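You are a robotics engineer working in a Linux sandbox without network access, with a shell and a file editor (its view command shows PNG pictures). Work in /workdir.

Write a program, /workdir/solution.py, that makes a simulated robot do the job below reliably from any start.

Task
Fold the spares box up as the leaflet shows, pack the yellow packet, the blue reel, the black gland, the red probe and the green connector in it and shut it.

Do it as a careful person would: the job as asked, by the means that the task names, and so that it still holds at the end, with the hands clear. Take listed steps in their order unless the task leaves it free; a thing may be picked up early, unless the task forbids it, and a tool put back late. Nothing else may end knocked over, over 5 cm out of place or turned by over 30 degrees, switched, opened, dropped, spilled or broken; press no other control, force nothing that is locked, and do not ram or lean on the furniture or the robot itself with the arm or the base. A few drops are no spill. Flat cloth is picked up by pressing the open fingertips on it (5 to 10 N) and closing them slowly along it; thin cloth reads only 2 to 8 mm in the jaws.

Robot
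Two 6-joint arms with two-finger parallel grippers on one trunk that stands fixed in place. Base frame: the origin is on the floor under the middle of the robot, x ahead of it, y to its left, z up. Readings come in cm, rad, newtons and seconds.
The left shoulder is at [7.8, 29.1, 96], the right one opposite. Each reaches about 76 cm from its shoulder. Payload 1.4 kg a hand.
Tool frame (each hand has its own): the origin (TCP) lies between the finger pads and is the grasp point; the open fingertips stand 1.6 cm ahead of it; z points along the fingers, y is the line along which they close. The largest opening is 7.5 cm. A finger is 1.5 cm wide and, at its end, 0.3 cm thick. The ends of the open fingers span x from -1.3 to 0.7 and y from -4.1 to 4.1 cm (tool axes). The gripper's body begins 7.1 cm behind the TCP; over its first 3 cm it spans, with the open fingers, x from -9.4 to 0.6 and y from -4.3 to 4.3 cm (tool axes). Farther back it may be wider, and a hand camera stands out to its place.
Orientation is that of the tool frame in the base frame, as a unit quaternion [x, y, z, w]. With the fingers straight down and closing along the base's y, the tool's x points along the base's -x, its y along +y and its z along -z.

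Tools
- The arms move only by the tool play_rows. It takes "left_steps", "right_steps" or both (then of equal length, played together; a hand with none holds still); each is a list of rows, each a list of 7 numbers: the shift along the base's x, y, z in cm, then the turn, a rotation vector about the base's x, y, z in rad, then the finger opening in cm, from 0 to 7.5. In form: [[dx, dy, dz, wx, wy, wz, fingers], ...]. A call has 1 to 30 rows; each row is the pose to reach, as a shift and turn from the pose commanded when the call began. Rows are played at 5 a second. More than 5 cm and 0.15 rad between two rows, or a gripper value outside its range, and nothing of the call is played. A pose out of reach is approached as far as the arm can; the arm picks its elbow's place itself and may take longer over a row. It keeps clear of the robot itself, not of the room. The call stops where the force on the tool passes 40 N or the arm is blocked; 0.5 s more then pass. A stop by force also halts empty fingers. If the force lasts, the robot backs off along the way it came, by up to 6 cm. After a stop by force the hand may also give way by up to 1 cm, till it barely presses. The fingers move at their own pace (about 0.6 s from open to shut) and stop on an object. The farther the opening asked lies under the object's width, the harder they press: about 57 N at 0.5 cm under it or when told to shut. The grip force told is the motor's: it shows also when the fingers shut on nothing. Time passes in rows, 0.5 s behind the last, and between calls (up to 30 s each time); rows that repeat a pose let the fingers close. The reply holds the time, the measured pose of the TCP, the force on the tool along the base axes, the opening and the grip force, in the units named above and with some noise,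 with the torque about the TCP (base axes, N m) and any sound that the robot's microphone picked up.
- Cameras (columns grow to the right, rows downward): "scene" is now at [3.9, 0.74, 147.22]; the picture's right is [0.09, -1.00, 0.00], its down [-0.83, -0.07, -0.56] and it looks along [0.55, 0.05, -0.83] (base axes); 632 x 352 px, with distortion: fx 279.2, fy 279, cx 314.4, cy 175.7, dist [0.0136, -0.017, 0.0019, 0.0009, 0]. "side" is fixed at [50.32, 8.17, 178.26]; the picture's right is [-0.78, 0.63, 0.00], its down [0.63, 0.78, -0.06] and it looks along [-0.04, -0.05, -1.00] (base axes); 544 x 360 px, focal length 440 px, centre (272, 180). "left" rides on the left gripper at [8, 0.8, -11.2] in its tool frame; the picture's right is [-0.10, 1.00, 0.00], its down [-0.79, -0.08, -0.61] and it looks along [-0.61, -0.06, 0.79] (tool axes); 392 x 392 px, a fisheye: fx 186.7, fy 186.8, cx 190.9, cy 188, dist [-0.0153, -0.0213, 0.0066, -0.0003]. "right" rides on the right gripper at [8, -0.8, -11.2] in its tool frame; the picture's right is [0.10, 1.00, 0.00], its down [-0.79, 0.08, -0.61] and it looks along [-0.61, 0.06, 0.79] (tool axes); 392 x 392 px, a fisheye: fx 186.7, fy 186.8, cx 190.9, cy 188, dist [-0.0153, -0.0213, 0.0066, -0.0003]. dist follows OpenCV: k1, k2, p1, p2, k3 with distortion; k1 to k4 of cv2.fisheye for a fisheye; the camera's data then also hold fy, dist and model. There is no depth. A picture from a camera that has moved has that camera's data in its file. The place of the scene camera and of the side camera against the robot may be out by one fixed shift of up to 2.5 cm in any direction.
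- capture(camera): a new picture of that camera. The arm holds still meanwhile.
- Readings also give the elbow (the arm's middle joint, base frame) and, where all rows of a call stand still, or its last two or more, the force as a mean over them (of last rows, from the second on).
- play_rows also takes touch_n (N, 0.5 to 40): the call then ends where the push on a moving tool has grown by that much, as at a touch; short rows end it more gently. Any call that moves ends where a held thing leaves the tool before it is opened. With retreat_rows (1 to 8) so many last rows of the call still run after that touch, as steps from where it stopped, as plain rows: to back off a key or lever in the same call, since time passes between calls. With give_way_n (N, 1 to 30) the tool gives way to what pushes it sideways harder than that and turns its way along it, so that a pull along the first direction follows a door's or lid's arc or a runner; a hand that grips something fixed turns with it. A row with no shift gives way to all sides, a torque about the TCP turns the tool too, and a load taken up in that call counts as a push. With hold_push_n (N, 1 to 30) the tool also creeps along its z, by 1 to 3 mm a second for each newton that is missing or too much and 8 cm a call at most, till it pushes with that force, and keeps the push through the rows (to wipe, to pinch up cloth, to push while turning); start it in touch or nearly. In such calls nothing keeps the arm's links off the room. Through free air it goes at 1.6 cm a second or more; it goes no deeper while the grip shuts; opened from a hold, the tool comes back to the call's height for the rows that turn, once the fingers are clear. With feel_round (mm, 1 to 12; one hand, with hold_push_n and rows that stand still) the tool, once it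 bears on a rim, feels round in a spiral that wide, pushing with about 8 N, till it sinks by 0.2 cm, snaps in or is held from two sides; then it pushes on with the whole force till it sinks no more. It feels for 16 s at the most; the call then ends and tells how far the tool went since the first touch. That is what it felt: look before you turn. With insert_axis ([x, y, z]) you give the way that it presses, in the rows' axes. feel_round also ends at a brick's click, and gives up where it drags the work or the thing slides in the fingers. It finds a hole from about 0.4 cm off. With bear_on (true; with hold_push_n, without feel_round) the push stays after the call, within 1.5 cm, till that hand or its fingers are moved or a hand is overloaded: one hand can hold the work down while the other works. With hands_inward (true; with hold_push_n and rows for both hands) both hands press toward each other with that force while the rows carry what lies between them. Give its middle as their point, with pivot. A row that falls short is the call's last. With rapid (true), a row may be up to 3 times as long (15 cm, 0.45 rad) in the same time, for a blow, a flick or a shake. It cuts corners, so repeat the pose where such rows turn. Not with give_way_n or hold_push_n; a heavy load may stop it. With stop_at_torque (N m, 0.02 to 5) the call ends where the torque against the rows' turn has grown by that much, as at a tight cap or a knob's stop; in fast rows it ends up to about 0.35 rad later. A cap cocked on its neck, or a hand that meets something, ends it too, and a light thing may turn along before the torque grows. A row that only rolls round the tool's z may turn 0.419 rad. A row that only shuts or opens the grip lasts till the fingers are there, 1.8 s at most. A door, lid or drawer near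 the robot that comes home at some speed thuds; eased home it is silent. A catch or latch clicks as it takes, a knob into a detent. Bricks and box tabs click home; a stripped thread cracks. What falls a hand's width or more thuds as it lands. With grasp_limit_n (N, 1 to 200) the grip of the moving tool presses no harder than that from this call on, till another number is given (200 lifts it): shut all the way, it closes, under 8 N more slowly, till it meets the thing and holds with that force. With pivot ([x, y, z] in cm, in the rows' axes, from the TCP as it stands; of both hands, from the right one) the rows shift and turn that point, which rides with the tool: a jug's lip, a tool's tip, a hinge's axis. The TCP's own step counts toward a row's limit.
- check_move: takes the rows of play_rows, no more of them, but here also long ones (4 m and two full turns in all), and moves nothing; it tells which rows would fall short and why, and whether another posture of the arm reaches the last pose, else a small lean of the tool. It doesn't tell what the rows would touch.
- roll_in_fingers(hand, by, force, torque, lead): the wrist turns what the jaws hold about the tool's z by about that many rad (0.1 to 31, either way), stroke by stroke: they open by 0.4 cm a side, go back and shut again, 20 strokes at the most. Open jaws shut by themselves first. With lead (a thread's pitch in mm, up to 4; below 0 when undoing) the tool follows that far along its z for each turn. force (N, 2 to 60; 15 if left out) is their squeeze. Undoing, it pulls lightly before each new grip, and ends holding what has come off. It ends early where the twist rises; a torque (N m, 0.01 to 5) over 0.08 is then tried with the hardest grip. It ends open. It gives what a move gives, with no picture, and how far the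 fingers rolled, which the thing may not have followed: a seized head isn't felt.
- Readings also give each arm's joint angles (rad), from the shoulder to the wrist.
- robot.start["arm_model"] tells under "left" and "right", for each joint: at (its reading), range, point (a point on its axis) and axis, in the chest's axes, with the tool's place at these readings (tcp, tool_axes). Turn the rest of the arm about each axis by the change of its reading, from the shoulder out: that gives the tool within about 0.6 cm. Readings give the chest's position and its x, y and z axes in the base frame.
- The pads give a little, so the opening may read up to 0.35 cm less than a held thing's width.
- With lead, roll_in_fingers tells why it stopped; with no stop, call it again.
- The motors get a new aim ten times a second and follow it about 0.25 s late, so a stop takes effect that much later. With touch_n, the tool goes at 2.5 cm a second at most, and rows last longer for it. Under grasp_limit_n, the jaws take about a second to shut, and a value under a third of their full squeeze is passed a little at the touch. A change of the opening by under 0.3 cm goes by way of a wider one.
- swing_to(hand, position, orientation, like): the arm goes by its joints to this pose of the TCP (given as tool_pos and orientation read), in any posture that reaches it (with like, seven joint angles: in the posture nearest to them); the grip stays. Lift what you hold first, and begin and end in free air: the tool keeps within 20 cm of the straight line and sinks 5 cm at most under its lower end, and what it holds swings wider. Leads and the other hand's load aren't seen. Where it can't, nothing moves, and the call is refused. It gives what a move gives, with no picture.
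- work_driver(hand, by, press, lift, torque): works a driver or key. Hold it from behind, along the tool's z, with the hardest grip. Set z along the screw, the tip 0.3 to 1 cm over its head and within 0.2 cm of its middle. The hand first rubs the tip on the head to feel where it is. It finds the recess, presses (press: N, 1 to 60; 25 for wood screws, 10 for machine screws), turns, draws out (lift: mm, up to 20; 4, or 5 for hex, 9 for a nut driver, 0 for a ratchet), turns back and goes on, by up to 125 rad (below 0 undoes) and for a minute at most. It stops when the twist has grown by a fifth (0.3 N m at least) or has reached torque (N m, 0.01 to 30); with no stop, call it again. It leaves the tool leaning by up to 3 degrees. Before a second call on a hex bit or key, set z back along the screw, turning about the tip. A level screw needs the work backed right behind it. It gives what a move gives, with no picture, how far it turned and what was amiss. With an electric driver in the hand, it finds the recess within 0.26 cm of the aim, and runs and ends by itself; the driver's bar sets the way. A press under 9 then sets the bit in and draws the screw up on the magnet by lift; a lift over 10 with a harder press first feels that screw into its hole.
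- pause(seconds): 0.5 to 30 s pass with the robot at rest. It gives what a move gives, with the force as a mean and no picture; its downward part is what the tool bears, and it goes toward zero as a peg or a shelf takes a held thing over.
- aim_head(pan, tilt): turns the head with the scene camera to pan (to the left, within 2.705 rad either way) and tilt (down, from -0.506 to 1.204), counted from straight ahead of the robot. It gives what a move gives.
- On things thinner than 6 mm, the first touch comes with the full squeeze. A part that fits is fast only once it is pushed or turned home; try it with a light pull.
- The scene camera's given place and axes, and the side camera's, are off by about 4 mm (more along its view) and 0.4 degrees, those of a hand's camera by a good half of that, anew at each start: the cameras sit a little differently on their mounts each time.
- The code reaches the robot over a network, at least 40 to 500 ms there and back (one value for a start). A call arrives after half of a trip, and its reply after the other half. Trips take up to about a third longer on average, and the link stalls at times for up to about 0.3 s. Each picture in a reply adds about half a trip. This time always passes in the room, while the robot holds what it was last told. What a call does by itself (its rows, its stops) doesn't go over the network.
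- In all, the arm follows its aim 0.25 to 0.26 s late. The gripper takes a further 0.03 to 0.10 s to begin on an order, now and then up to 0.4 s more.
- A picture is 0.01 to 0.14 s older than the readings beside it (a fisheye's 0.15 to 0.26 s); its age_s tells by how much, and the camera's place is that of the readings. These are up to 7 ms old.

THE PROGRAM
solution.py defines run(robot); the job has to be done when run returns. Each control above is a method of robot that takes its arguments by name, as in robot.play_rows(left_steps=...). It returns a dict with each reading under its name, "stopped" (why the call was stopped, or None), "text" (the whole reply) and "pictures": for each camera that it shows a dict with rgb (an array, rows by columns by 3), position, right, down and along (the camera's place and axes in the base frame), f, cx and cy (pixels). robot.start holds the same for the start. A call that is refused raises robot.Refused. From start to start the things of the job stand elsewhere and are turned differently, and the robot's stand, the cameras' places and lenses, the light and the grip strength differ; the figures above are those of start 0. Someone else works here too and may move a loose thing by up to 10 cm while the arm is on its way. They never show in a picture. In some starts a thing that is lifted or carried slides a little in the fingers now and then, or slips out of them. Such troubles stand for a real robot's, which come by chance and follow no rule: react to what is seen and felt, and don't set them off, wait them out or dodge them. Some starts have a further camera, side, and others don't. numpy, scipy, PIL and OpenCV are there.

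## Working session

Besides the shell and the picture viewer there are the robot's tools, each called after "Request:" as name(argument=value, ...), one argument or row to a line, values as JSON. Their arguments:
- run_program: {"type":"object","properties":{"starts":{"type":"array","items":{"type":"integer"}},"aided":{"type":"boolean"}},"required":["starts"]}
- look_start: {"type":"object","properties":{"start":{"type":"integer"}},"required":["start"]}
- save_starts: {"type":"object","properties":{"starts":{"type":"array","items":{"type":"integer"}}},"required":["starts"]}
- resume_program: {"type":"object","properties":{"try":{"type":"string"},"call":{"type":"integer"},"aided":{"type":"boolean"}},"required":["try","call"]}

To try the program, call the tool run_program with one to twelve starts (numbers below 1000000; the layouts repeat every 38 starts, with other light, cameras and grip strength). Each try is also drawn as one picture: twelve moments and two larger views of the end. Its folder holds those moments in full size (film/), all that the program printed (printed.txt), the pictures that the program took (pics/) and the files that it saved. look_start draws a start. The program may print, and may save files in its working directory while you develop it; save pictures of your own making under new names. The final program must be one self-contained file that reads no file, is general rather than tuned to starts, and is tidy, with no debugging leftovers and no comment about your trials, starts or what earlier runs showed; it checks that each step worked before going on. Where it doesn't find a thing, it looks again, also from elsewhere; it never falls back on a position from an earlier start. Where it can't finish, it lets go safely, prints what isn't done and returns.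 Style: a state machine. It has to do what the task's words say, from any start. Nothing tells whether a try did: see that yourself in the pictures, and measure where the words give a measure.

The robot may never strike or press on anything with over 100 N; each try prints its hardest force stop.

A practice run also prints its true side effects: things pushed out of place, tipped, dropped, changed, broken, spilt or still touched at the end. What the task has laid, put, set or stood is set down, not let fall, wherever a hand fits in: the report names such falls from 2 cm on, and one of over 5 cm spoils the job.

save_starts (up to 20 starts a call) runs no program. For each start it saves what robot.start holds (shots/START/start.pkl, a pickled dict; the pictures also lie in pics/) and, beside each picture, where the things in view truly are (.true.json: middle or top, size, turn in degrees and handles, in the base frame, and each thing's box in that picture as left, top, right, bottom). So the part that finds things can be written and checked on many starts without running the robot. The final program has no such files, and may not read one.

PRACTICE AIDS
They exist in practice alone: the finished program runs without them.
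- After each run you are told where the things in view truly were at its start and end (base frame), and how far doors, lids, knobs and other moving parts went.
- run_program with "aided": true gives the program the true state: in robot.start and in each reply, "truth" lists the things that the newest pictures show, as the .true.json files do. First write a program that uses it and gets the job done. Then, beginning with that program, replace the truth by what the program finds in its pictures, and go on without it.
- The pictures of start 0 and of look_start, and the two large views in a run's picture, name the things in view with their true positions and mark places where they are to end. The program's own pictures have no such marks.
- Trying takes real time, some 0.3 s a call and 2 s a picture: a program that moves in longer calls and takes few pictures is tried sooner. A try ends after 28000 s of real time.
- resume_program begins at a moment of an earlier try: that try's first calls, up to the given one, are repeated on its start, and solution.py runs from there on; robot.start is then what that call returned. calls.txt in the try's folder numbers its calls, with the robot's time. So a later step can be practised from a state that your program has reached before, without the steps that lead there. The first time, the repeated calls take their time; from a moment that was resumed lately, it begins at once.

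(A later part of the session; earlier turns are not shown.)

```bash
cd /workdir && cat p/8_job*
```

```text
# ------------------------------------------------------------------ the job

class State(Enum):
    SURVEY = 'finding the box and the parts'
    CLEAR = 'making room for the box'
    SIDES = 'folding up the sides'
    EARS = 'folding in the ears'
    FRONT = 'rolling over the front wall'
    WINGS = 'folding in the wings and the flap'
    LID = 'raising the lid'
    PACK = 'packing the parts'
    SHUT = 'shutting the box'
    DONE = 'done'
    RECOVER = 'backing off'
    GIVE_UP = 'giving up'


# The angles at which the hinges should come to rest while the box stands open.
OPEN = ({name: 86 if 'side' in name else 101 if 'wing' in name else 92 for name in HINGES} |
        {'front wall': 90, 'wall top': 84, 'inner wall': 96, 'back wall': 38, 'lid': 10, 'flap': 60})
# Where the box is best worked on: x, y, its turn, and how far its middle keeps from the leaflet and the table's edge.
STANDS = {'far side': (38.5, 5, 8, 19.5, 6), 'near edge': (38.5, 5, 8, 15.5, 10), 'near side': (38.5, 5, 8, 15.5, 6),
          'square': (40, 0, 0, 16.5, 6), 'front': (40, 0, 0, 14.5, 6), 'lid': (40, 0, 0, 15, 10)}
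# Spots round the flat blank that the fingers need as well.
FINGER_ROOM = np.vstack([lattice((-5, 0, 5), (-21,), (0,)), lattice((-15.8, 15.8), (-5, -2, 2, 5), (0,)),
                         lattice((-14.3, 14.3), (18, 21, 23), (0,)), lattice((-3, 0, 3), (31.8,), (0,))])


def wished(*names):
    return {name: OPEN[name] for name in names}


def corners(part, place):
    half = vec(*part.size) / 2
    return apply(place, part.body * (1, 1, 0) if part.round else lattice((-half[0], 0, half[0]), (-half[1], half[1]), (0,)))


class Job:
    """A state machine. Each state's handler does one thing, looks at the result and names the next state."""

    def __init__(self, robot):
        self.rig = Rig(robot)
        self.bench = Bench(self.rig)
        self.hands = None
        self.tries = Counter()
        self.unpacked = list(PARTS)
        self.grips = {part: [] for part in PARTS}   # the grips tried on each part where it lies now
        self.state = self.step = State.SURVEY   # the step is the last state that was part of the job proper
        self.trouble = None

    def run(self):
        while self.state is not State.DONE:
            if self.state not in (State.RECOVER, State.GIVE_UP):
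                self.step = self.state
            try:
                self.state = getattr(self, self.state.name.lower())()
            except Stopped:
                self.state = State.RECOVER
            except Stuck as trouble:
                self.state, self.trouble = State.GIVE_UP, trouble

    def may(self, what, limit):
        """Counts a try and tells whether it is within the limit."""
        self.tries[what] += 1
        return self.tries[what] <= limit

    def must(self, what, limit):
        if not self.may(what, limit):
            raise Stuck(f'{what} failed')

    @property
    def angles(self):
        return self.bench.box.angles

    @property
    def lid_slope(self):
        return self.angles['back wall'] + self.angles['lid']

    def free_hands(self):
        """Lifts both hands off the work and sets down what they carry where it came from."""
        self.tries['blocked'] += 1
        arms, again = self.rig.arms[::(-1) ** self.tries['blocked']], self.tries['blocked'] > 1
        if not again and (holder := next((arm for arm in arms if arm.pressing), None)):
            # The box has to be held down while the other hand comes off it.
            arms = holder.other, holder
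            holder.follow(holder.pressing, step=1)
        for arm in arms:
            if not arm.load and not arm.pressing:
                arm.grip(WIDE if self.step in (State.EARS, State.FRONT) else min(WIDE, arm.gap + 1.5), hold=2)
            arm.rise(4 * again * unit((arm.chain.shoulder - arm.reading()[:3, 3]) * (1, 1, 0)))
        for arm in self.rig.arms:
            if arm.load:
                self.hands.put(arm, arm.load)

    def recover(self):
        """Frees the hands after a move was cut short, and looks at what has come of it."""
        self.must('backing off', 40)
        self.free_hands()
        if self.step is not State.SURVEY:
            self.bench.look()
        self.tries['blocked'] = 0
        return self.step

    def give_up(self):
        steps = list(State)
        undone = [state.value for state in steps[steps.index(self.step):steps.index(State.DONE)]]
        print(f'Stopped because {self.trouble}. Not done: {", ".join(undone)}.')
        if self.unpacked:
            print(f'Not packed: {", ".join(part.name for part in self.unpacked)}.')
        for _ in range(3):
            with suppress(Stopped):
                self.free_hands()
                self.bench.overview()
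                break
        return State.DONE

    def survey(self):
        bench = self.bench
        self.must('the calibration', 4)
        if not bench.calibrate(bench.find_blank()):
            return State.SURVEY
        self.hands = Hands(bench)
        bench.map_table(bench.overview())
        bench.find_parts(PARTS)
        bench.map_table(bench.overview())
        return State.CLEAR

    def work_pose(self, stand):
        bench, sense = self.bench, self.hands.sense
        x, y, yaw, behind, before = STANDS[stand]
        return table_pose(max(min(x, bench.leaflet - behind), bench.front_edge + before),
                          min(y * sense, bench.left_edge - 29 + 9 * sense), 90 + (90 + yaw) * sense)

    def bring(self, stand):
        goal = self.work_pose(stand)
        for _ in range(3):
            change = difference(self.bench.box.pose, goal)
            if abs(change[0]) < 1.6 and abs(change[1]) < 2.5 and abs(change[5]) < 0.07:
                return
            with self.bench.working({}):
                self.hands.drag(goal)

    def arms_for(self, part):
        return sorted(self.rig.arms, key=lambda arm: norm(self.bench.places[part][:3, 3] - arm.chain.shoulder))

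    def untried(self, part, grips):
        return [grip for grip in grips if grip not in self.grips[part]]

    def free_spots(self, part, arm, busy, relay):
        """Spots on the table for a part, the best first: clear of the busy points, uncrowded and in easy reach.
        A relay spot lies between the two arms, on the blank too while that is flat."""
        spots, room = PLAN[::3, ::3].reshape(-1, 3), self.bench.room[::3, ::3].ravel()
        others = [self.bench.places[other][:3, 3] for other in self.unpacked if other is not part]
        room = np.minimum(room, cdist(spots, np.reshape(others, (-1, 3))).min(1, initial=99) - 3.5)
        distance = norm((spots - arm.chain.shoulder)[:, :2])
        leeway = np.full(len(spots), 99) if relay and self.step is State.CLEAR else busy.query(spots[:, :2])[0]
        leeway = leeway - part.size[0] / 2
        cost = (np.maximum(0, 4 - leeway) + 1.5 * np.maximum(0, 6 - room) + 0.3 * np.maximum(0, np.abs(distance - 38) - 10) +
                0.05 * norm(spots - (vec(40, 0, TABLE) if relay else self.bench.places[part][:3, 3])) * (1 + 5 * relay))
        usable = (room > 3.5) & (leeway > 1.7) & (distance < 56)
        return spots[usable][np.argsort(cost[usable])[:120]]

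    def set_aside(self, part, busy):
        """Moves a part to a free spot from which it can be packed, or else to where the other hand can take it on."""
        bench, hands, place = self.bench, self.hands, self.bench.places[part]
        around, grips = {'obstacles': bench.box.surface()}, {}
        headings = [heading for heading in range(0, 360, 15) if part.size[0] < 6 or abs(sind(heading)) < 0.8]
        options = sorted(self.untried(part, product(headings, (10, 25, -8, -22, 38, -32, 45, 50))),
                         key=lambda o: abs(o[1] - 8) + (not part.round) * (45 * abs(sind(2 * o[0])) + 20 * abs(sind(o[0]))))
        for arm in self.arms_for(part):
            grips[arm] = arm.choose(partial(hands.grasp, part, place), options, 1, **around)
        for relay, (arm, (grip, margin)) in product((False, True), grips.items()):
            spots, taker = self.free_spots(part, arm, busy, relay), arm.other if relay else arm
            for spot, skew in product(spots[:len(spots) * (margin > 0.1)], (0, 35, -35, 70, -70, 100, -100)):
                goal = table_pose(*spot[:2], bearing(spot - arm.chain.shoulder) - grip[0] + skew)
                goal[2, 3] += CARD * (norm(around['obstacles'] - spot).min() < 2)
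                ways = hands.grasp(part, goal, *grip)
                if arm.margin(ways, **around) > min(margin, 1.2) - 0.1 and self.can_take(taker, part, goal, relay):
                    self.grips[part].append(grip)
                    if hands.pick(arm, part, grip) and hands.put(arm, ways[1]):
                        bench.places[part], self.grips[part] = goal, []
                    bench.find_parts(self.unpacked)
                    return
        arm = self.arms_for(part)[0]
        if not 62 < norm((place[:3, 3] - arm.chain.shoulder)[:2]) < 78:
            raise Stuck(f'the {part.name} is out of reach')
        hands.draw_closer(arm, part)
        bench.find_parts(self.unpacked)

    def can_take(self, arm, part, place, only_take):
        if only_take:
            return any(arm.margin(self.hands.grasp(part, place, heading, 25)) > 1.5 for heading in (0, 180))
        return self.packing(arm, part, place, 1.4) is not None

    def packing(self, arm, part, place, needed):
        """The grip with which the arm can take a part from that place to its slot, and its pose there; or None."""
        hands = self.hands
        box = self.bench.box if self.step is State.PACK else Box(self.work_pose('lid'), OPEN)
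        slot = apply(box.pose, (part.slot[0] * hands.sense, part.slot[1], CARD))
        azimuth = bearing(-hands.own_end(arm) if part.round else -hands.sense * X)

        def goal(heading):
            return pose(box.pose[:3, :3] @ turn(Z, azimuth - heading), slot)

        def plan(*grip):
            return hands.grasp(part, place, *grip) + hands.grasp(part, goal(grip[0]), *grip)

        options = [(heading, tilt) for tilt in (18, 8, 28, 36) for heading in range(0, 360, 45 if part.round else 180)]
        grip, margin = arm.choose(plan, self.untried(part, options), 1.4, obstacles=box.surface())
        return (grip, goal(grip[0])) if margin >= needed else None

    def clear(self):
        """Sets aside each part that lies where the box will go, or that could not be packed from where it lies."""
        bench = self.bench
        blank = Box(np.eye(4)).surface()
        goals = [self.work_pose(stand) for stand in STANDS]
        path = [blend(bench.box.pose, goal, share) for goal in goals[:2] for share in np.linspace(0, 1, 6)]
        busy = cKDTree(np.vstack([apply(T, blank) for T in path + goals] + [apply(T, FINGER_ROOM) for T in goals])[:, :2])
        for part in PARTS:
            place = bench.places[part]
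            in_the_way = busy.query(corners(part, place)[:, :2])[0].min() < 1.1
            if in_the_way or not any(self.packing(arm, part, place, 1) for arm in self.arms_for(part)):
                if self.may(f'setting aside the {part.name}', 5):
                    self.set_aside(part, busy)
                    return State.CLEAR
        bench.look()
        return State.SIDES

    def start_crease(self, arm, name, stand):
        """Gives a panel that lies too flat for a finger one more stroke. Tells whether it needed one."""
        angle = max(0, self.angles[name])
        if angle > (10.5 if name == 'wall top' else 15 if self.tries[f'creasing the {name}'] >= 4 else 20):
            return False
        self.must(f'creasing the {name}', 22)
        self.bring(stand)
        with self.bench.working({name: 13 if name == 'wall top' else angle + 18}):
            self.hands.pinch_up(arm, name, angle, self.tries[f'creasing the {name}'] - 1)
        return True

    def sides(self):
        hands, names = self.hands, ('left side', 'right side')[::int(self.hands.sense)]
        if any(self.start_crease(hands.front_arm, *task) for task in zip(('wall top', *names), ('far side', 'far side', 'near edge'))):
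            return State.SIDES
        for name, arm, stand in zip(names, (hands.front_arm, hands.lid_arm), ('far side', 'near side')):
            if self.angles[name] < 81 and self.may(f'folding the {name}', 3 if self.angles[name] > 76 else 5):
                self.bring(stand)
                with self.bench.working(wished(name) | {ear: -10 for ear in HINGES if PANELS[ear].parent == name}):
                    hands.hold_down(arm.other, 9.5 * hands.own_end(arm.other)[1])
                    hands.push_over(arm, name, 152, 15.5, 14 + 1.3 * self.tries[f'folding the {name}'])
                    arm.other.rise()
                return State.SIDES
            if self.angles[name] < 70:
                raise Stuck(f'the {name} does not stay up')
        return State.EARS

    def ears(self):
        hands = self.hands
        for end, arm, y in (('back', hands.lid_arm, -10.5), ('front', hands.front_arm, 4.5)):
            names = [name for name in (f'left {end} ear', f'right {end} ear') if self.angles[name] < 76]
            if names:
                self.must(f'folding in the {end} ears', 4)
                self.bring('square')
                with self.bench.working(wished('left side', 'right side', *names) | {'wall top': 13}):
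                    if end == 'front' and self.angles['wall top'] > 24 - 7 * (self.tries['folding in the front ears'] > 1):
                        hands.hold_down(arm, -15)
                        arm.rise()
                    hands.hold_down(arm.other, y)
                    for name in names:
                        hands.fold_ear(arm, name)
                    arm.other.rise()
                return State.EARS
        return State.FRONT

    def front(self):
        """The wall is locked once both tabs have been heard to click home."""
        hands, locked = self.hands, wished('front wall', 'wall top', 'inner wall')
        standing = self.angles['front wall'] > 78 and self.angles['wall top'] + self.angles['inner wall'] > 160
        if not standing:
            self.must('rolling over the front wall', 7)
            self.rig.clicks = 0
        elif self.rig.clicks >= 2 or not self.may('driving the tabs home', 7):
            return State.WINGS
        elif self.tries['driving the tabs home'] % 2:
            with self.bench.working(locked):
                hands.press_wall_top()
            return State.FRONT
        self.bring('front')
        with self.bench.working(locked):
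            hands.hold_down(hands.lid_arm, 4.5)
            if standing:
                hands.straddle_front()
            else:
                hands.roll_front()
            hands.lock_front()
            hands.lid_arm.rise()
        return State.FRONT

    def wings(self):
        if self.angles['front wall'] < 70:
            return State.FRONT
        hands, names = self.hands, (*('left wing', 'right wing')[::int(self.hands.sense)], 'flap')
        if any(self.start_crease(hands.lid_arm, *task) for task in zip(names, ('square', 'lid', 'square'))):
            return State.WINGS
        for name in names:
            # The wings have to drop into the box freely; the flap keeps its spring, which holds the lid shut.
            if self.angles[name] < (45 if name == 'flap' else 85):
                self.must(f'folding the {name}', 5)
                self.bring('square')
                with self.bench.working(wished(name)):
                    if name == 'flap':
                        hands.hold_down(hands.front_arm, 14.5)
                        hands.push_over(hands.lid_arm, name, 97 + 7 * self.tries['folding the flap'], 20)
                    else:
                        hands.hold_down(hands.front_arm, 9, 22)
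                        hands.push_over(hands.lid_arm, name, 165, 16, 9.5, min(2.3, 1.2 + 0.5 * self.tries[f'folding the {name}']))
                    hands.front_arm.rise()
                return State.WINGS
        return State.LID

    def lid(self):
        hands = self.hands
        if self.angles['front wall'] < 70:
            return State.FRONT
        if self.lid_slope > (36 if self.tries['raising the lid'] < 4 else 20):
            return State.PACK
        self.must('raising the lid', 7)
        if self.lid_slope < 6:
            self.bring('lid')
        self.rig.headroom = TABLE + 20
        low = self.lid_slope < 16
        with self.bench.working({'back wall': 20, 'lid': 5, 'flap': self.angles['flap']} if low else wished('back wall', 'lid')):
            hands.hold_down(hands.front_arm, -1, 38)
            if low:
                hands.lift_lid()
            else:
                hands.raise_lid()
            hands.front_arm.rise()
        return State.LID

    def inside(self, part, slack):
        """Whether a part lies in the box and, but for that slack, out of the way of the wings and the flap."""
        x, y, _ = apply(inverse(self.bench.box.pose), corners(part, self.bench.places[part])).T
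        return np.abs(x).max() < 7.8 + slack and -5.3 - slack < y.min() and y.max() < 7 + slack

    def pack(self):
        if not self.unpacked:
            return State.SHUT
        bench, hands, part = self.bench, self.hands, self.unpacked[0]
        self.must(f'packing the {part.name}', 7)
        for arm in self.arms_for(part):
            if plan := self.packing(arm, part, bench.places[part], 0.5):
                grip, goal = plan
                above, way = hands.grasp(part, goal, *grip)
                self.grips[part].append(grip)
                with bench.working({}):
                    laid = hands.pick(arm, part, grip) and hands.put(arm, way)
                    if laid:
                        bench.places[part], self.grips[part] = goal, []
                        arm.go(replace(above, gap=None), above, hold=2)
                        bench.locate(part, arm)
                if not laid:
                    bench.find_parts(self.unpacked)
                if self.inside(part, 0 if self.tries[f'packing the {part.name}'] < 3 else 2):
                    self.unpacked.remove(part)
                return State.PACK
        if self.inside(part, 2):
            self.unpacked.remove(part)
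        else:
            self.set_aside(part, cKDTree(bench.box.surface()[:, :2]))
        return State.PACK

    def shut(self):
        shut = {'back wall': 88, 'lid': 93, 'flap': 86}
        if self.angles['front wall'] < 70:
            raise Stuck('the front wall has come open')
        if self.lid_slope <= 20:
            return State.LID
        if self.lid_slope > 163 and self.angles['flap'] > 70:
            if self.lid_slope > (176 if self.may('pressing the lid', 2) else 171):
                return State.DONE
            self.must('shutting the lid', 6)
            with self.bench.working(shut):
                self.hands.press_lid()
            return State.SHUT
        self.must('shutting the lid', 6)
        self.rig.headroom = TABLE + 22
        with self.bench.working(shut):
            self.hands.lower_lid()
            self.hands.tuck_flap()
            self.rig.pause(5)
        return State.SHUT


def run(robot):
    Job(robot).run()
```

```bash
cd /workdir && for s in 6 16; do echo == $s; head -60 runs/064_start$s/printed.txt | cut -c1-230; done
```

```text
== 6
cal True [3, 12, 12] rms 0.31 [array([0.6]), array([2.3])]
table front 30.0 left 39.0 leaflet 69.0 G [0.1 0.9] t=204
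  parts yel0.81 blu0.86 red0.79 gre0.71 bla0.82 51,33 41,27 59,18 38,-40 42,-33
set_aside yellow packet 
pick left yellow packet (0, 38)
put left 
  parts 52,31 41,27 59,18 38,-40 42,-33
set_aside blue reel 
pick left blue reel (0, 10)
put left 
  parts 52,31 37,33 59,18 38,-40 42,-33
set_aside green connector 
pick right green connector (180, 10)
put right 
  parts 52,31 37,33 59,18 38,-40 49,-40
  look 315s  @48.2,-2.1,191 
drag 
  look 340s  @41.0,3.2,189 
drag 
  look 359s  @38.7,4.7,188 
pinch_up left wall top 0 0
   <left (1, 0, 0) 3.1>
  look 389s WT=2/1 @38.7,5.2,188 
pinch_up left wall top 2.2 1
   <left (1, 0, 0) 3.4>
  look 418s WT=2/2 @38.8,5.2,188 
pinch_up left wall top 1.9 2
   <left (1, 0, 0) 3.4>
  look 449s WT=7/1 @38.8,5.2,188 
pinch_up left wall top 6.9 3
   <left (1, 0, 0) 3.3>
  look 478s WT=12/2 IW=0/12 @38.9,4.8,188 
pinch_up left left side 0 0
   <left (1, 10, 4) 1.5>
  look 506s WT=12/2 IW=0/12 LS=-0/0? @39.1,4.7,188 
pinch_up left left side 0 1
   <left (1, 10, 4) 1.3>
  look 533s WT=12/2 IW=0/12 LS=-0/0? @39.1,4.7,189 
pinch_up left left side 0 2
   <left (1, 10, 4) 1.0>
  look 564s WT=12/2 IW=0/12 LS=-0/0? @39.2,4.8,188 
pinch_up left left side 0 3
   <left (1, 10, 4) 1.4>
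  look 591s WT=12/2 IW=0/12 LS=0/1? @39.2,4.8,189 
pinch_up left left side 0.4 4
   <left (1, 10, 4) 1.1>
  look 619s WT=12/2 IW=0/12 LS=6/7? @39.4,4.9,188 
pinch_up left left side 6.5 5
   <left (1, 10, 4) 1.2>
  look 647s WT=12/2 IW=0/12 LS=5/6? @39.6,4.9,188 
pinch_up left left side 5.2 6
   <left (1, 10, 4) 1.0>
  look 675s WT=12/2 IW=0/12 LS=20/20? @39.7,4.9,188 
pinch_up left right side 0 0
   <left (-1, -20, 0) 2.5>
  look 701s WT=12/2 IW=0/12 RS=15/12? @39.8,4.9,188 
pinch_up left right side 15.4 1
   <left (-1, -20, 0) 3.1>
  look 724s WT=12/2 IW=0/12 RS=32/30? @40.1,4.9,188 
push_over left left side 152 15.5 15.3
== 16
cal True [3, 12, 12] rms 0.31 [array([1.8]), array([0.])]
table front 29.5 left 32.0 leaflet 68.0 G [-0.1 -0.3] t=224
  parts yel0.80 blu0.85 red0.80 gre0.67 bla0.64 37,22 52,19 59,22 56,-42 42,-55
set_aside yellow packet 
pick right yellow packet (0, 38)
put right 
  parts 37,-47 52,19 59,22 56,-42 42,-55
set_aside blue reel 
pick left blue reel (0, 10)
put left 
  parts 37,-47 52,25 59,22 ERR bla 0.0 0.1 15 56,-42 42,-55
set_aside black gland 
pick left black gland (270, 25)
  locate 0.86 moved 0.8 box(-5.4 -34.5 -73)  ERR bla -0.1 0.9 3
put left 
  parts 37,-47 52,25 57,19 56,-42 42,-55
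set_aside red probe 
pick right red probe (15, -8)
put right 
  parts 37,-47 52,25 57,19 50,-49 42,-55
  look 398s  @46.0,-11.2,170 
drag 
  look 430s  @40.8,2.0,183 
drag 
  look 457s  @38.6,4.9,188 
pinch_up left wall top 0 0
   <left (1, 0, 0) 2.8>
  look 491s WT=1/1 @38.6,5.2,187 
pinch_up left wall top 1.0 1
   <left (1, 0, 0) 2.9>
  look 524s WT=1/1 @38.6,5.3,187 
pinch_up left wall top 1.0 2
   <left (1, 0, 0) 3.0>
  look 560s WT=1/1 @38.5,5.7,187 
pinch_up left wall top 1.1 3
   <left (1, 0, 0) 3.2>
  look 594s WT=3/2 @38.5,5.9,187 
pinch_up left wall top 3.4 4
   <left (1, 0, 0) 3.3>
  look 628s WT=4/2 @38.5,6.2,188 
pinch_up left wall top 3.7 5
   <left (1, 0, 0) 3.4>
  look 662s WT=11/3 @38.5,6.3,188 
pinch_up left left side 0 0
   <left (1, 10, 4) 1.9>
  look 692s LS=-1/0? @38.5,6.3,188 
pinch_up left left side 0 1
   <left (1, 10, 4) 2.0>
  look 722s LS=-0/0? @38.8,6.3,187 
pinch_up left left side 0 2
   <left (1, 10, 4) 1.3>
  look 754s LS=-0/0? @38.7,6.3,188 
pinch_up left left side 0 3
   <left (1, 10, 4) 2.0>
  look 784s LS=-0/0? @38.7,6.3,188 
pinch_up left left side 0 4
   <left (1, 10, 4) 1.6>
  look 816s LS=2/2? @38.8,6.2,188 
pinch_up left left side 2.2 5
   <left (1, 10, 4) 1.7>
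```

```bash
cd /workdir && cat x3.py | head -80; cat q15.py
```

```text
D.cache=True
F=('front wall','wall top','inner wall','left side','right side','left front ear','right front ear')
def note(s,tag):
    if tag.split()[0] in ('rolled','down','squeezed','relaxed','pressed','eased','let'): snap(tag+' '+str(s.fingertips(s.front_arm)),F,cams=(None,))
Hands.note=note
import sys,glob,re
from tr import *
for run in sys.argv[1:]:
  for d in sorted(glob.glob(f'runs/{run}_start*')):
    s=int(d.split('start')[1]); 
    try: L=load(run,s,'log')
    except Exception: continue
    for i,e in enumerate(L):
        if e['kind']=='snap' and e['tag'].startswith('rolled'):
            b=[x for x in L[:i] if x['kind']=='look'][-1]; A=b['true'][1]; B=e['true'][1]; M=b['got'][1]
            print(run,s,'before',*('%.0f'%A.get(k,-1) for k in ('left side','right side','left front ear','right front ear','front wall','wall top','inner wall')),'| meas %.0f %.0f'%(M['left side'],M['right side']),'| rolled',e['tag'][7:],*('%.0f'%B.get(k,-1) for k in ('front wall','wall top','inner wall','left side','right side','left front ear','right front ear')))
            break
```

```bash
cd /workdir && python3 q15.py 061 062 063 064; grep -n "wall top" -A2 runs/064_start16/printed.txt | grep look | cut -c1-200 | head -12; cat p/3_box.py | head -70
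```

```text
061 0 before 87 84 95 90 0 8 5 | meas 90 82 | rolled [ 3.7 -5.7  3.6] 80 57 65 92 89 95 91
061 13 before 84 90 92 95 0 10 5 | meas 86 90 | rolled [ 3.1 -5.2  3.7] 78 59 64 90 91 92 93
061 14 before 87 85 93 94 0 17 -0 | meas 88 82 | rolled [ 3.8 -5.8  3.5] 82 72 48 91 92 93 96
061 15 before 86 88 95 95 0 15 1 | meas 84 88 | rolled [-3.7 -5.8  3.5] 80 50 71 92 92 100 95
061 2 before 84 88 96 97 0 12 3 | meas 86 88 | rolled [ 3.8 -5.8  3.6] 81 54 64 92 90 96 97
061 21 before 87 84 92 92 0 10 3 | meas 88 84 | rolled [ 3.5 -5.2  3.4] 80 68 56 92 92 92 92
061 28 before 88 87 94 93 0 13 -0 | meas 90 88 | rolled [ 3.7 -6.1  3.8] 76 52 69 92 92 94 98
061 34 before 89 88 91 93 0 11 1 | meas 90 88 | rolled [ 3.3 -5.2  3.5] 77 46 78 90 91 91 91
061 4 before 86 89 93 93 0 14 -1 | meas 88 88 | rolled [ 3.6 -5.4  3.5] 79 54 71 92 91 93 92
061 8 before 84 86 91 92 0 9 4 | meas 84 86 | rolled [ 3.3 -5.2  3.5] 80 69 54 90 90 91 90
063 12 before 85 84 96 94 0 9 0 | meas 86 82 | rolled [ 4.  -5.5  3.8] 81 56 62 92 89 96 96
063 13 before 87 89 92 95 -0 12 0 | meas 88 90 | rolled [ 4.  -5.7  3.1] 83 68 61 91 92 92 92
063 15 before 84 86 91 93 0 11 4 | meas 84 86 | rolled [-4.  -5.7  2.7] 89 97 28 90 90 91 93
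063 18 before 86 86 91 90 0 10 3 | meas 88 86 | rolled [ 4.2 -5.6  2.7] 88 97 28 90 90 91 90
063 19 before 86 88 91 94 0 12 5 | meas 88 88 | rolled [ 4.8 -5.5  2.6] 88 97 29 90 90 91 90
063 22 before 86 85 95 93 0 10 5 | meas 88 84 | rolled [ 4.3 -5.6  2.8] 89 97 26 90 90 95 92
063 3 before 87 85 94 93 0 11 4 | meas 88 82 | rolled [ 4.  -5.4  3.1] 87 92 28 92 91 94 92
063 34 before 84 86 93 93 0 12 3 | meas 84 88 | rolled [ 4.5 -5.5  2.6] 89 98 26 90 90 93 91
063 36 before 88 88 91 94 0 10 5 | meas 88 86 | rolled [-4.6 -5.5  2.5] 88 97 32 90 90 90 94
063 5 before 86 87 93 94 0 11 -1 | meas 86 90 | rolled [ 3.5 -5.1  3.5] 80 68 55 92 92 93 93
063 7 before 87 90 95 94 0 5 8 | meas 88 90 | rolled [ 4.8 -5.8  2.3] 88 97 35 90 90 95 90
063 9 before 87 89 95 94 0 4 13 | meas 88 88 | rolled [ 4.2 -5.6  2.5] 88 96 40 90 90 95 90
064 10 before 89 86 94 94 0 10 5 | meas 90 88 | rolled [ 4.3 -5.4  2.7] 89 97 27 90 90 94 91
064 11 before 86 90 93 94 -0 12 -1 | meas 86 90 | rolled [ 3.9 -5.3  3.1] 91 98 19 91 91 93 93
064 12 before 88 88 94 96 0 15 -1 | meas 88 84 | rolled [ 4.2 -5.2  3. ] 91 98 20 90 90 94 93
064 16 before 87 87 92 94 0 3 9 | meas 88 84 | rolled [ 4.7 -5.4  2.4] 86 19 113 87 87 92 89
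064 17 before 86 87 91 92 0 15 -1 | meas 88 86 | rolled [ 4.2 -5.6  2.9] 90 97 26 91 91 91 93
064 18 before 87 89 90 94 0 11 3 | meas 88 88 | rolled [ 4.  -5.4  3.1] 91 98 20 90 90 90 93
064 23 before 86 86 95 95 0 9 4 | meas 88 86 | rolled [ 4.  -5.4  2.6] 89 91 36 89 89 95 91
064 24 before 85 88 90 92 0 10 2 | meas 86 88 | rolled [ 4.2 -5.3  2.9] 91 98 22 90 90 90 93
064 25 before 85 89 93 94 -0 6 11 | meas 86 88 | rolled [ 4.2 -5.5  2.7] 90 85 42 89 89 93 92
064 26 before 87 90 97 94 0 13 -1 | meas 88 90 | rolled [ 3.9 -5.3  3.1] 91 98 18 91 91 97 94
064 36 before 89 89 91 95 -0 13 -1 | meas 88 88 | rolled [-4.  -5.3  3.1] 91 98 21 91 91 93 95
064 6 before 84 87 94 93 0 2 12 | meas 86 84 | rolled [ 4.4 -5.5  2.5] 89 17 115 85 87 94 92
28-  look 491s WT=1/1 @38.6,5.2,187 
31-  look 524s WT=1/1 @38.6,5.3,187 
34-  look 560s WT=1/1 @38.5,5.7,187 
37-  look 594s WT=3/2 @38.5,5.9,187 
40-  look 628s WT=4/2 @38.5,6.2,188 
43-  look 662s WT=11/3 @38.5,6.3,188 


# ------------------------------------------------------------------ the box

@dataclass(frozen=True)
class Panel:
    """A part of the blank as it lies flat: the middle of its hinge, the way it extends and its outline."""
    name: str
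    parent: str
    hinge: tuple
    out: tuple
    length: float
    outline: tuple


def panels():
    def across(name, parent, start, length, *half):
        outline = half + tuple((-x, y) for x, y in reversed(half))
        return Panel(name, parent, (0, start, CARD / 2), (0, np.sign(start), 0), length, outline)

    def beside(name, parent, hinge, out, length, *outline):
        return Panel(f'{side} {name}', parent, (sx * hinge[0], hinge[1], CARD / 2), (sx * out[0], out[1], 0), length,
                     tuple((sx * x, y) for x, y in outline))

    yield across('base', None, -7.15, 0, (9.15, -7.15), (9.15, 7.15))
    yield across('front wall', 'base', -7.15, 5.13, (9.2, -12.28), (9.2, -7.15))
    yield across('wall top', 'front wall', -12.28, 5.57, (8.85, -12.93), (8.85, -12.28))
    yield across('inner wall', 'wall top', -12.93, 4.92, (3.3, -17.85), (3.6, -18.15), (6.6, -18.15), (6.9, -17.85),
                 (8.55, -17.85), (8.85, -12.93))
    yield across('back wall', 'base', 7.15, 5.12, (9.2, 7.15), (9.2, 12.27))
    yield across('lid', 'back wall', 12.27, 13.3, (8.68, 12.27), (8.68, 25.57))
    yield across('flap', 'lid', 25.57, 4.33, (8.15, 25.57), (7, 29.9))
    for side, sx in (('left', -1), ('right', 1)):
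        yield beside('side', 'base', (9.15, 0), (1, 0), 5.1, (9.15, -6.83), (14.25, -6.83), (14.25, 6.83), (9.15, 6.83))
        for end, sy in (('front', -1), ('back', 1)):
            yield beside(f'{end} ear', f'{side} side', (11.8, 6.83 * sy), (0, sy), 5.92, (9.6, 6.83 * sy),
                         (14.05, 6.83 * sy), (14.05, 10.95 * sy), (13.1, 12.75 * sy), (9.6, 12.75 * sy))
        yield beside('wing', 'lid', (8.68, 20.5), (1, 0), 4.27, (8.68, 13.15), (9.7, 13.35), (10.5, 13.9), (11.5, 15.1),
                     (12.95, 17.7), (12.95, 23.3), (8.68, 24.85))


PANELS = {panel.name: panel for panel in panels()}
HINGES = list(PANELS)[1:]


@dataclass
class Edges:
    """Points on the panels' outlines, each with the directions along the edge, out of the panel and off its face."""
    panel: np.ndarray
    point: np.ndarray
    along: np.ndarray
    outward: np.ndarray
    normal: np.ndarray
    cut: np.ndarray     # a free edge, not a hinge

    def __getitem__(self, which):
        return Edges(*(values[which] for values in vars(self).values()))


def flat_edges(spacing):
    rows = []
    for number, panel in enumerate(PANELS.values()):
        corners = np.array([(x, y, CARD / 2) for x, y in panel.outline])
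        sense = np.sign(np.cross(corners, np.roll(corners, -1, 0))[:, 2].sum())
        for start, end in zip(corners, np.roll(corners, -1, 0)):
            count, along = int(norm(end - start) / spacing), unit(end - start)
            outward = sense * np.cross(along, Z)
            for share in (np.arange(count) + 0.5) / max(count, 1):
                point = start + (end - start) * share
                beyond = tuple(point[:2] + 0.1 * outward[:2])
```

```bash
cd /workdir && cat tr.py; cat src/devwrap.py 2>/dev/null | head -5; cat mk.sh; ls src
```

```text
import sys,pickle; sys.path.insert(0,'/workdir/src')
from final import *
np.set_printoptions(precision=2,suppress=True,linewidth=220)
def load(run,start,name='trace'):
    out=[]
    with open(f'/workdir/runs/{run}_start{start}/{name}.pkl','rb') as f:
        while True:
            try: out.append(pickle.load(f))
            except EOFError: return out
def show(run,start,lo,hi):
    for r in load(run,start):
        if lo<=r['n']<=hi:
            B=inverse(r['box'])
            for n,a in r['arms'].items():
                if a['goal'] is None or a['goal'][0] is None: continue
                G,gap,push,at=a['goal']; d=difference(a['read'],a['cmd'])
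                print(r['n'],n[0],[w for w in r['who'] if w not in('go','g','move')][0][:9],'goal',apply(B@G,at),'is',apply(B@a['pose'],at),'rot',np.degrees(B[:3,:3]@difference(G,a['pose'])[3:]).round(0),'cmd %.1f/%.0f'%(norm(d[:3]),np.degrees(norm(d[3:]))),'gap',gap if gap is None else round(gap,1),a['gap'],a['ff'],'F',(B[:3,:3]@a['force']).round(0),(r['stop'] or '')[25:60])
if __name__=='__main__': show(sys.argv[1],*map(int,sys.argv[2:]))
def getview(d):
    p=dict(d['pic']); p['rgb']=cv2.imdecode(d['png'],1); v=View(p,None); v.arm=d['arm']; v.pose=d['pose']; v.raw=p; v.tools=d['tools']; return v
#!/bin/sh
# mk.sh NAME [extra.py]: snapshot the sources and write a dev solution.py
cd /workdir && ./build.sh && mkdir -p snap/$1 && cp src/final.py snap/$1/ && sed "s#/workdir/src#/workdir/snap/$1#" src/devjob.py > snap/$1/devjob.py
{ echo "import sys; sys.path.insert(0,'/workdir/snap/$1')"; echo "from devjob import *"; [ -n "$2" ] && cat $2; echo "def run(robot): main(robot)"; } > solution.py
__pycache__
blank.py
cam.py
dev.py
devjob.py
final.py
geo.py
ops.py
ops2.py
ops3.py
rig.py
```

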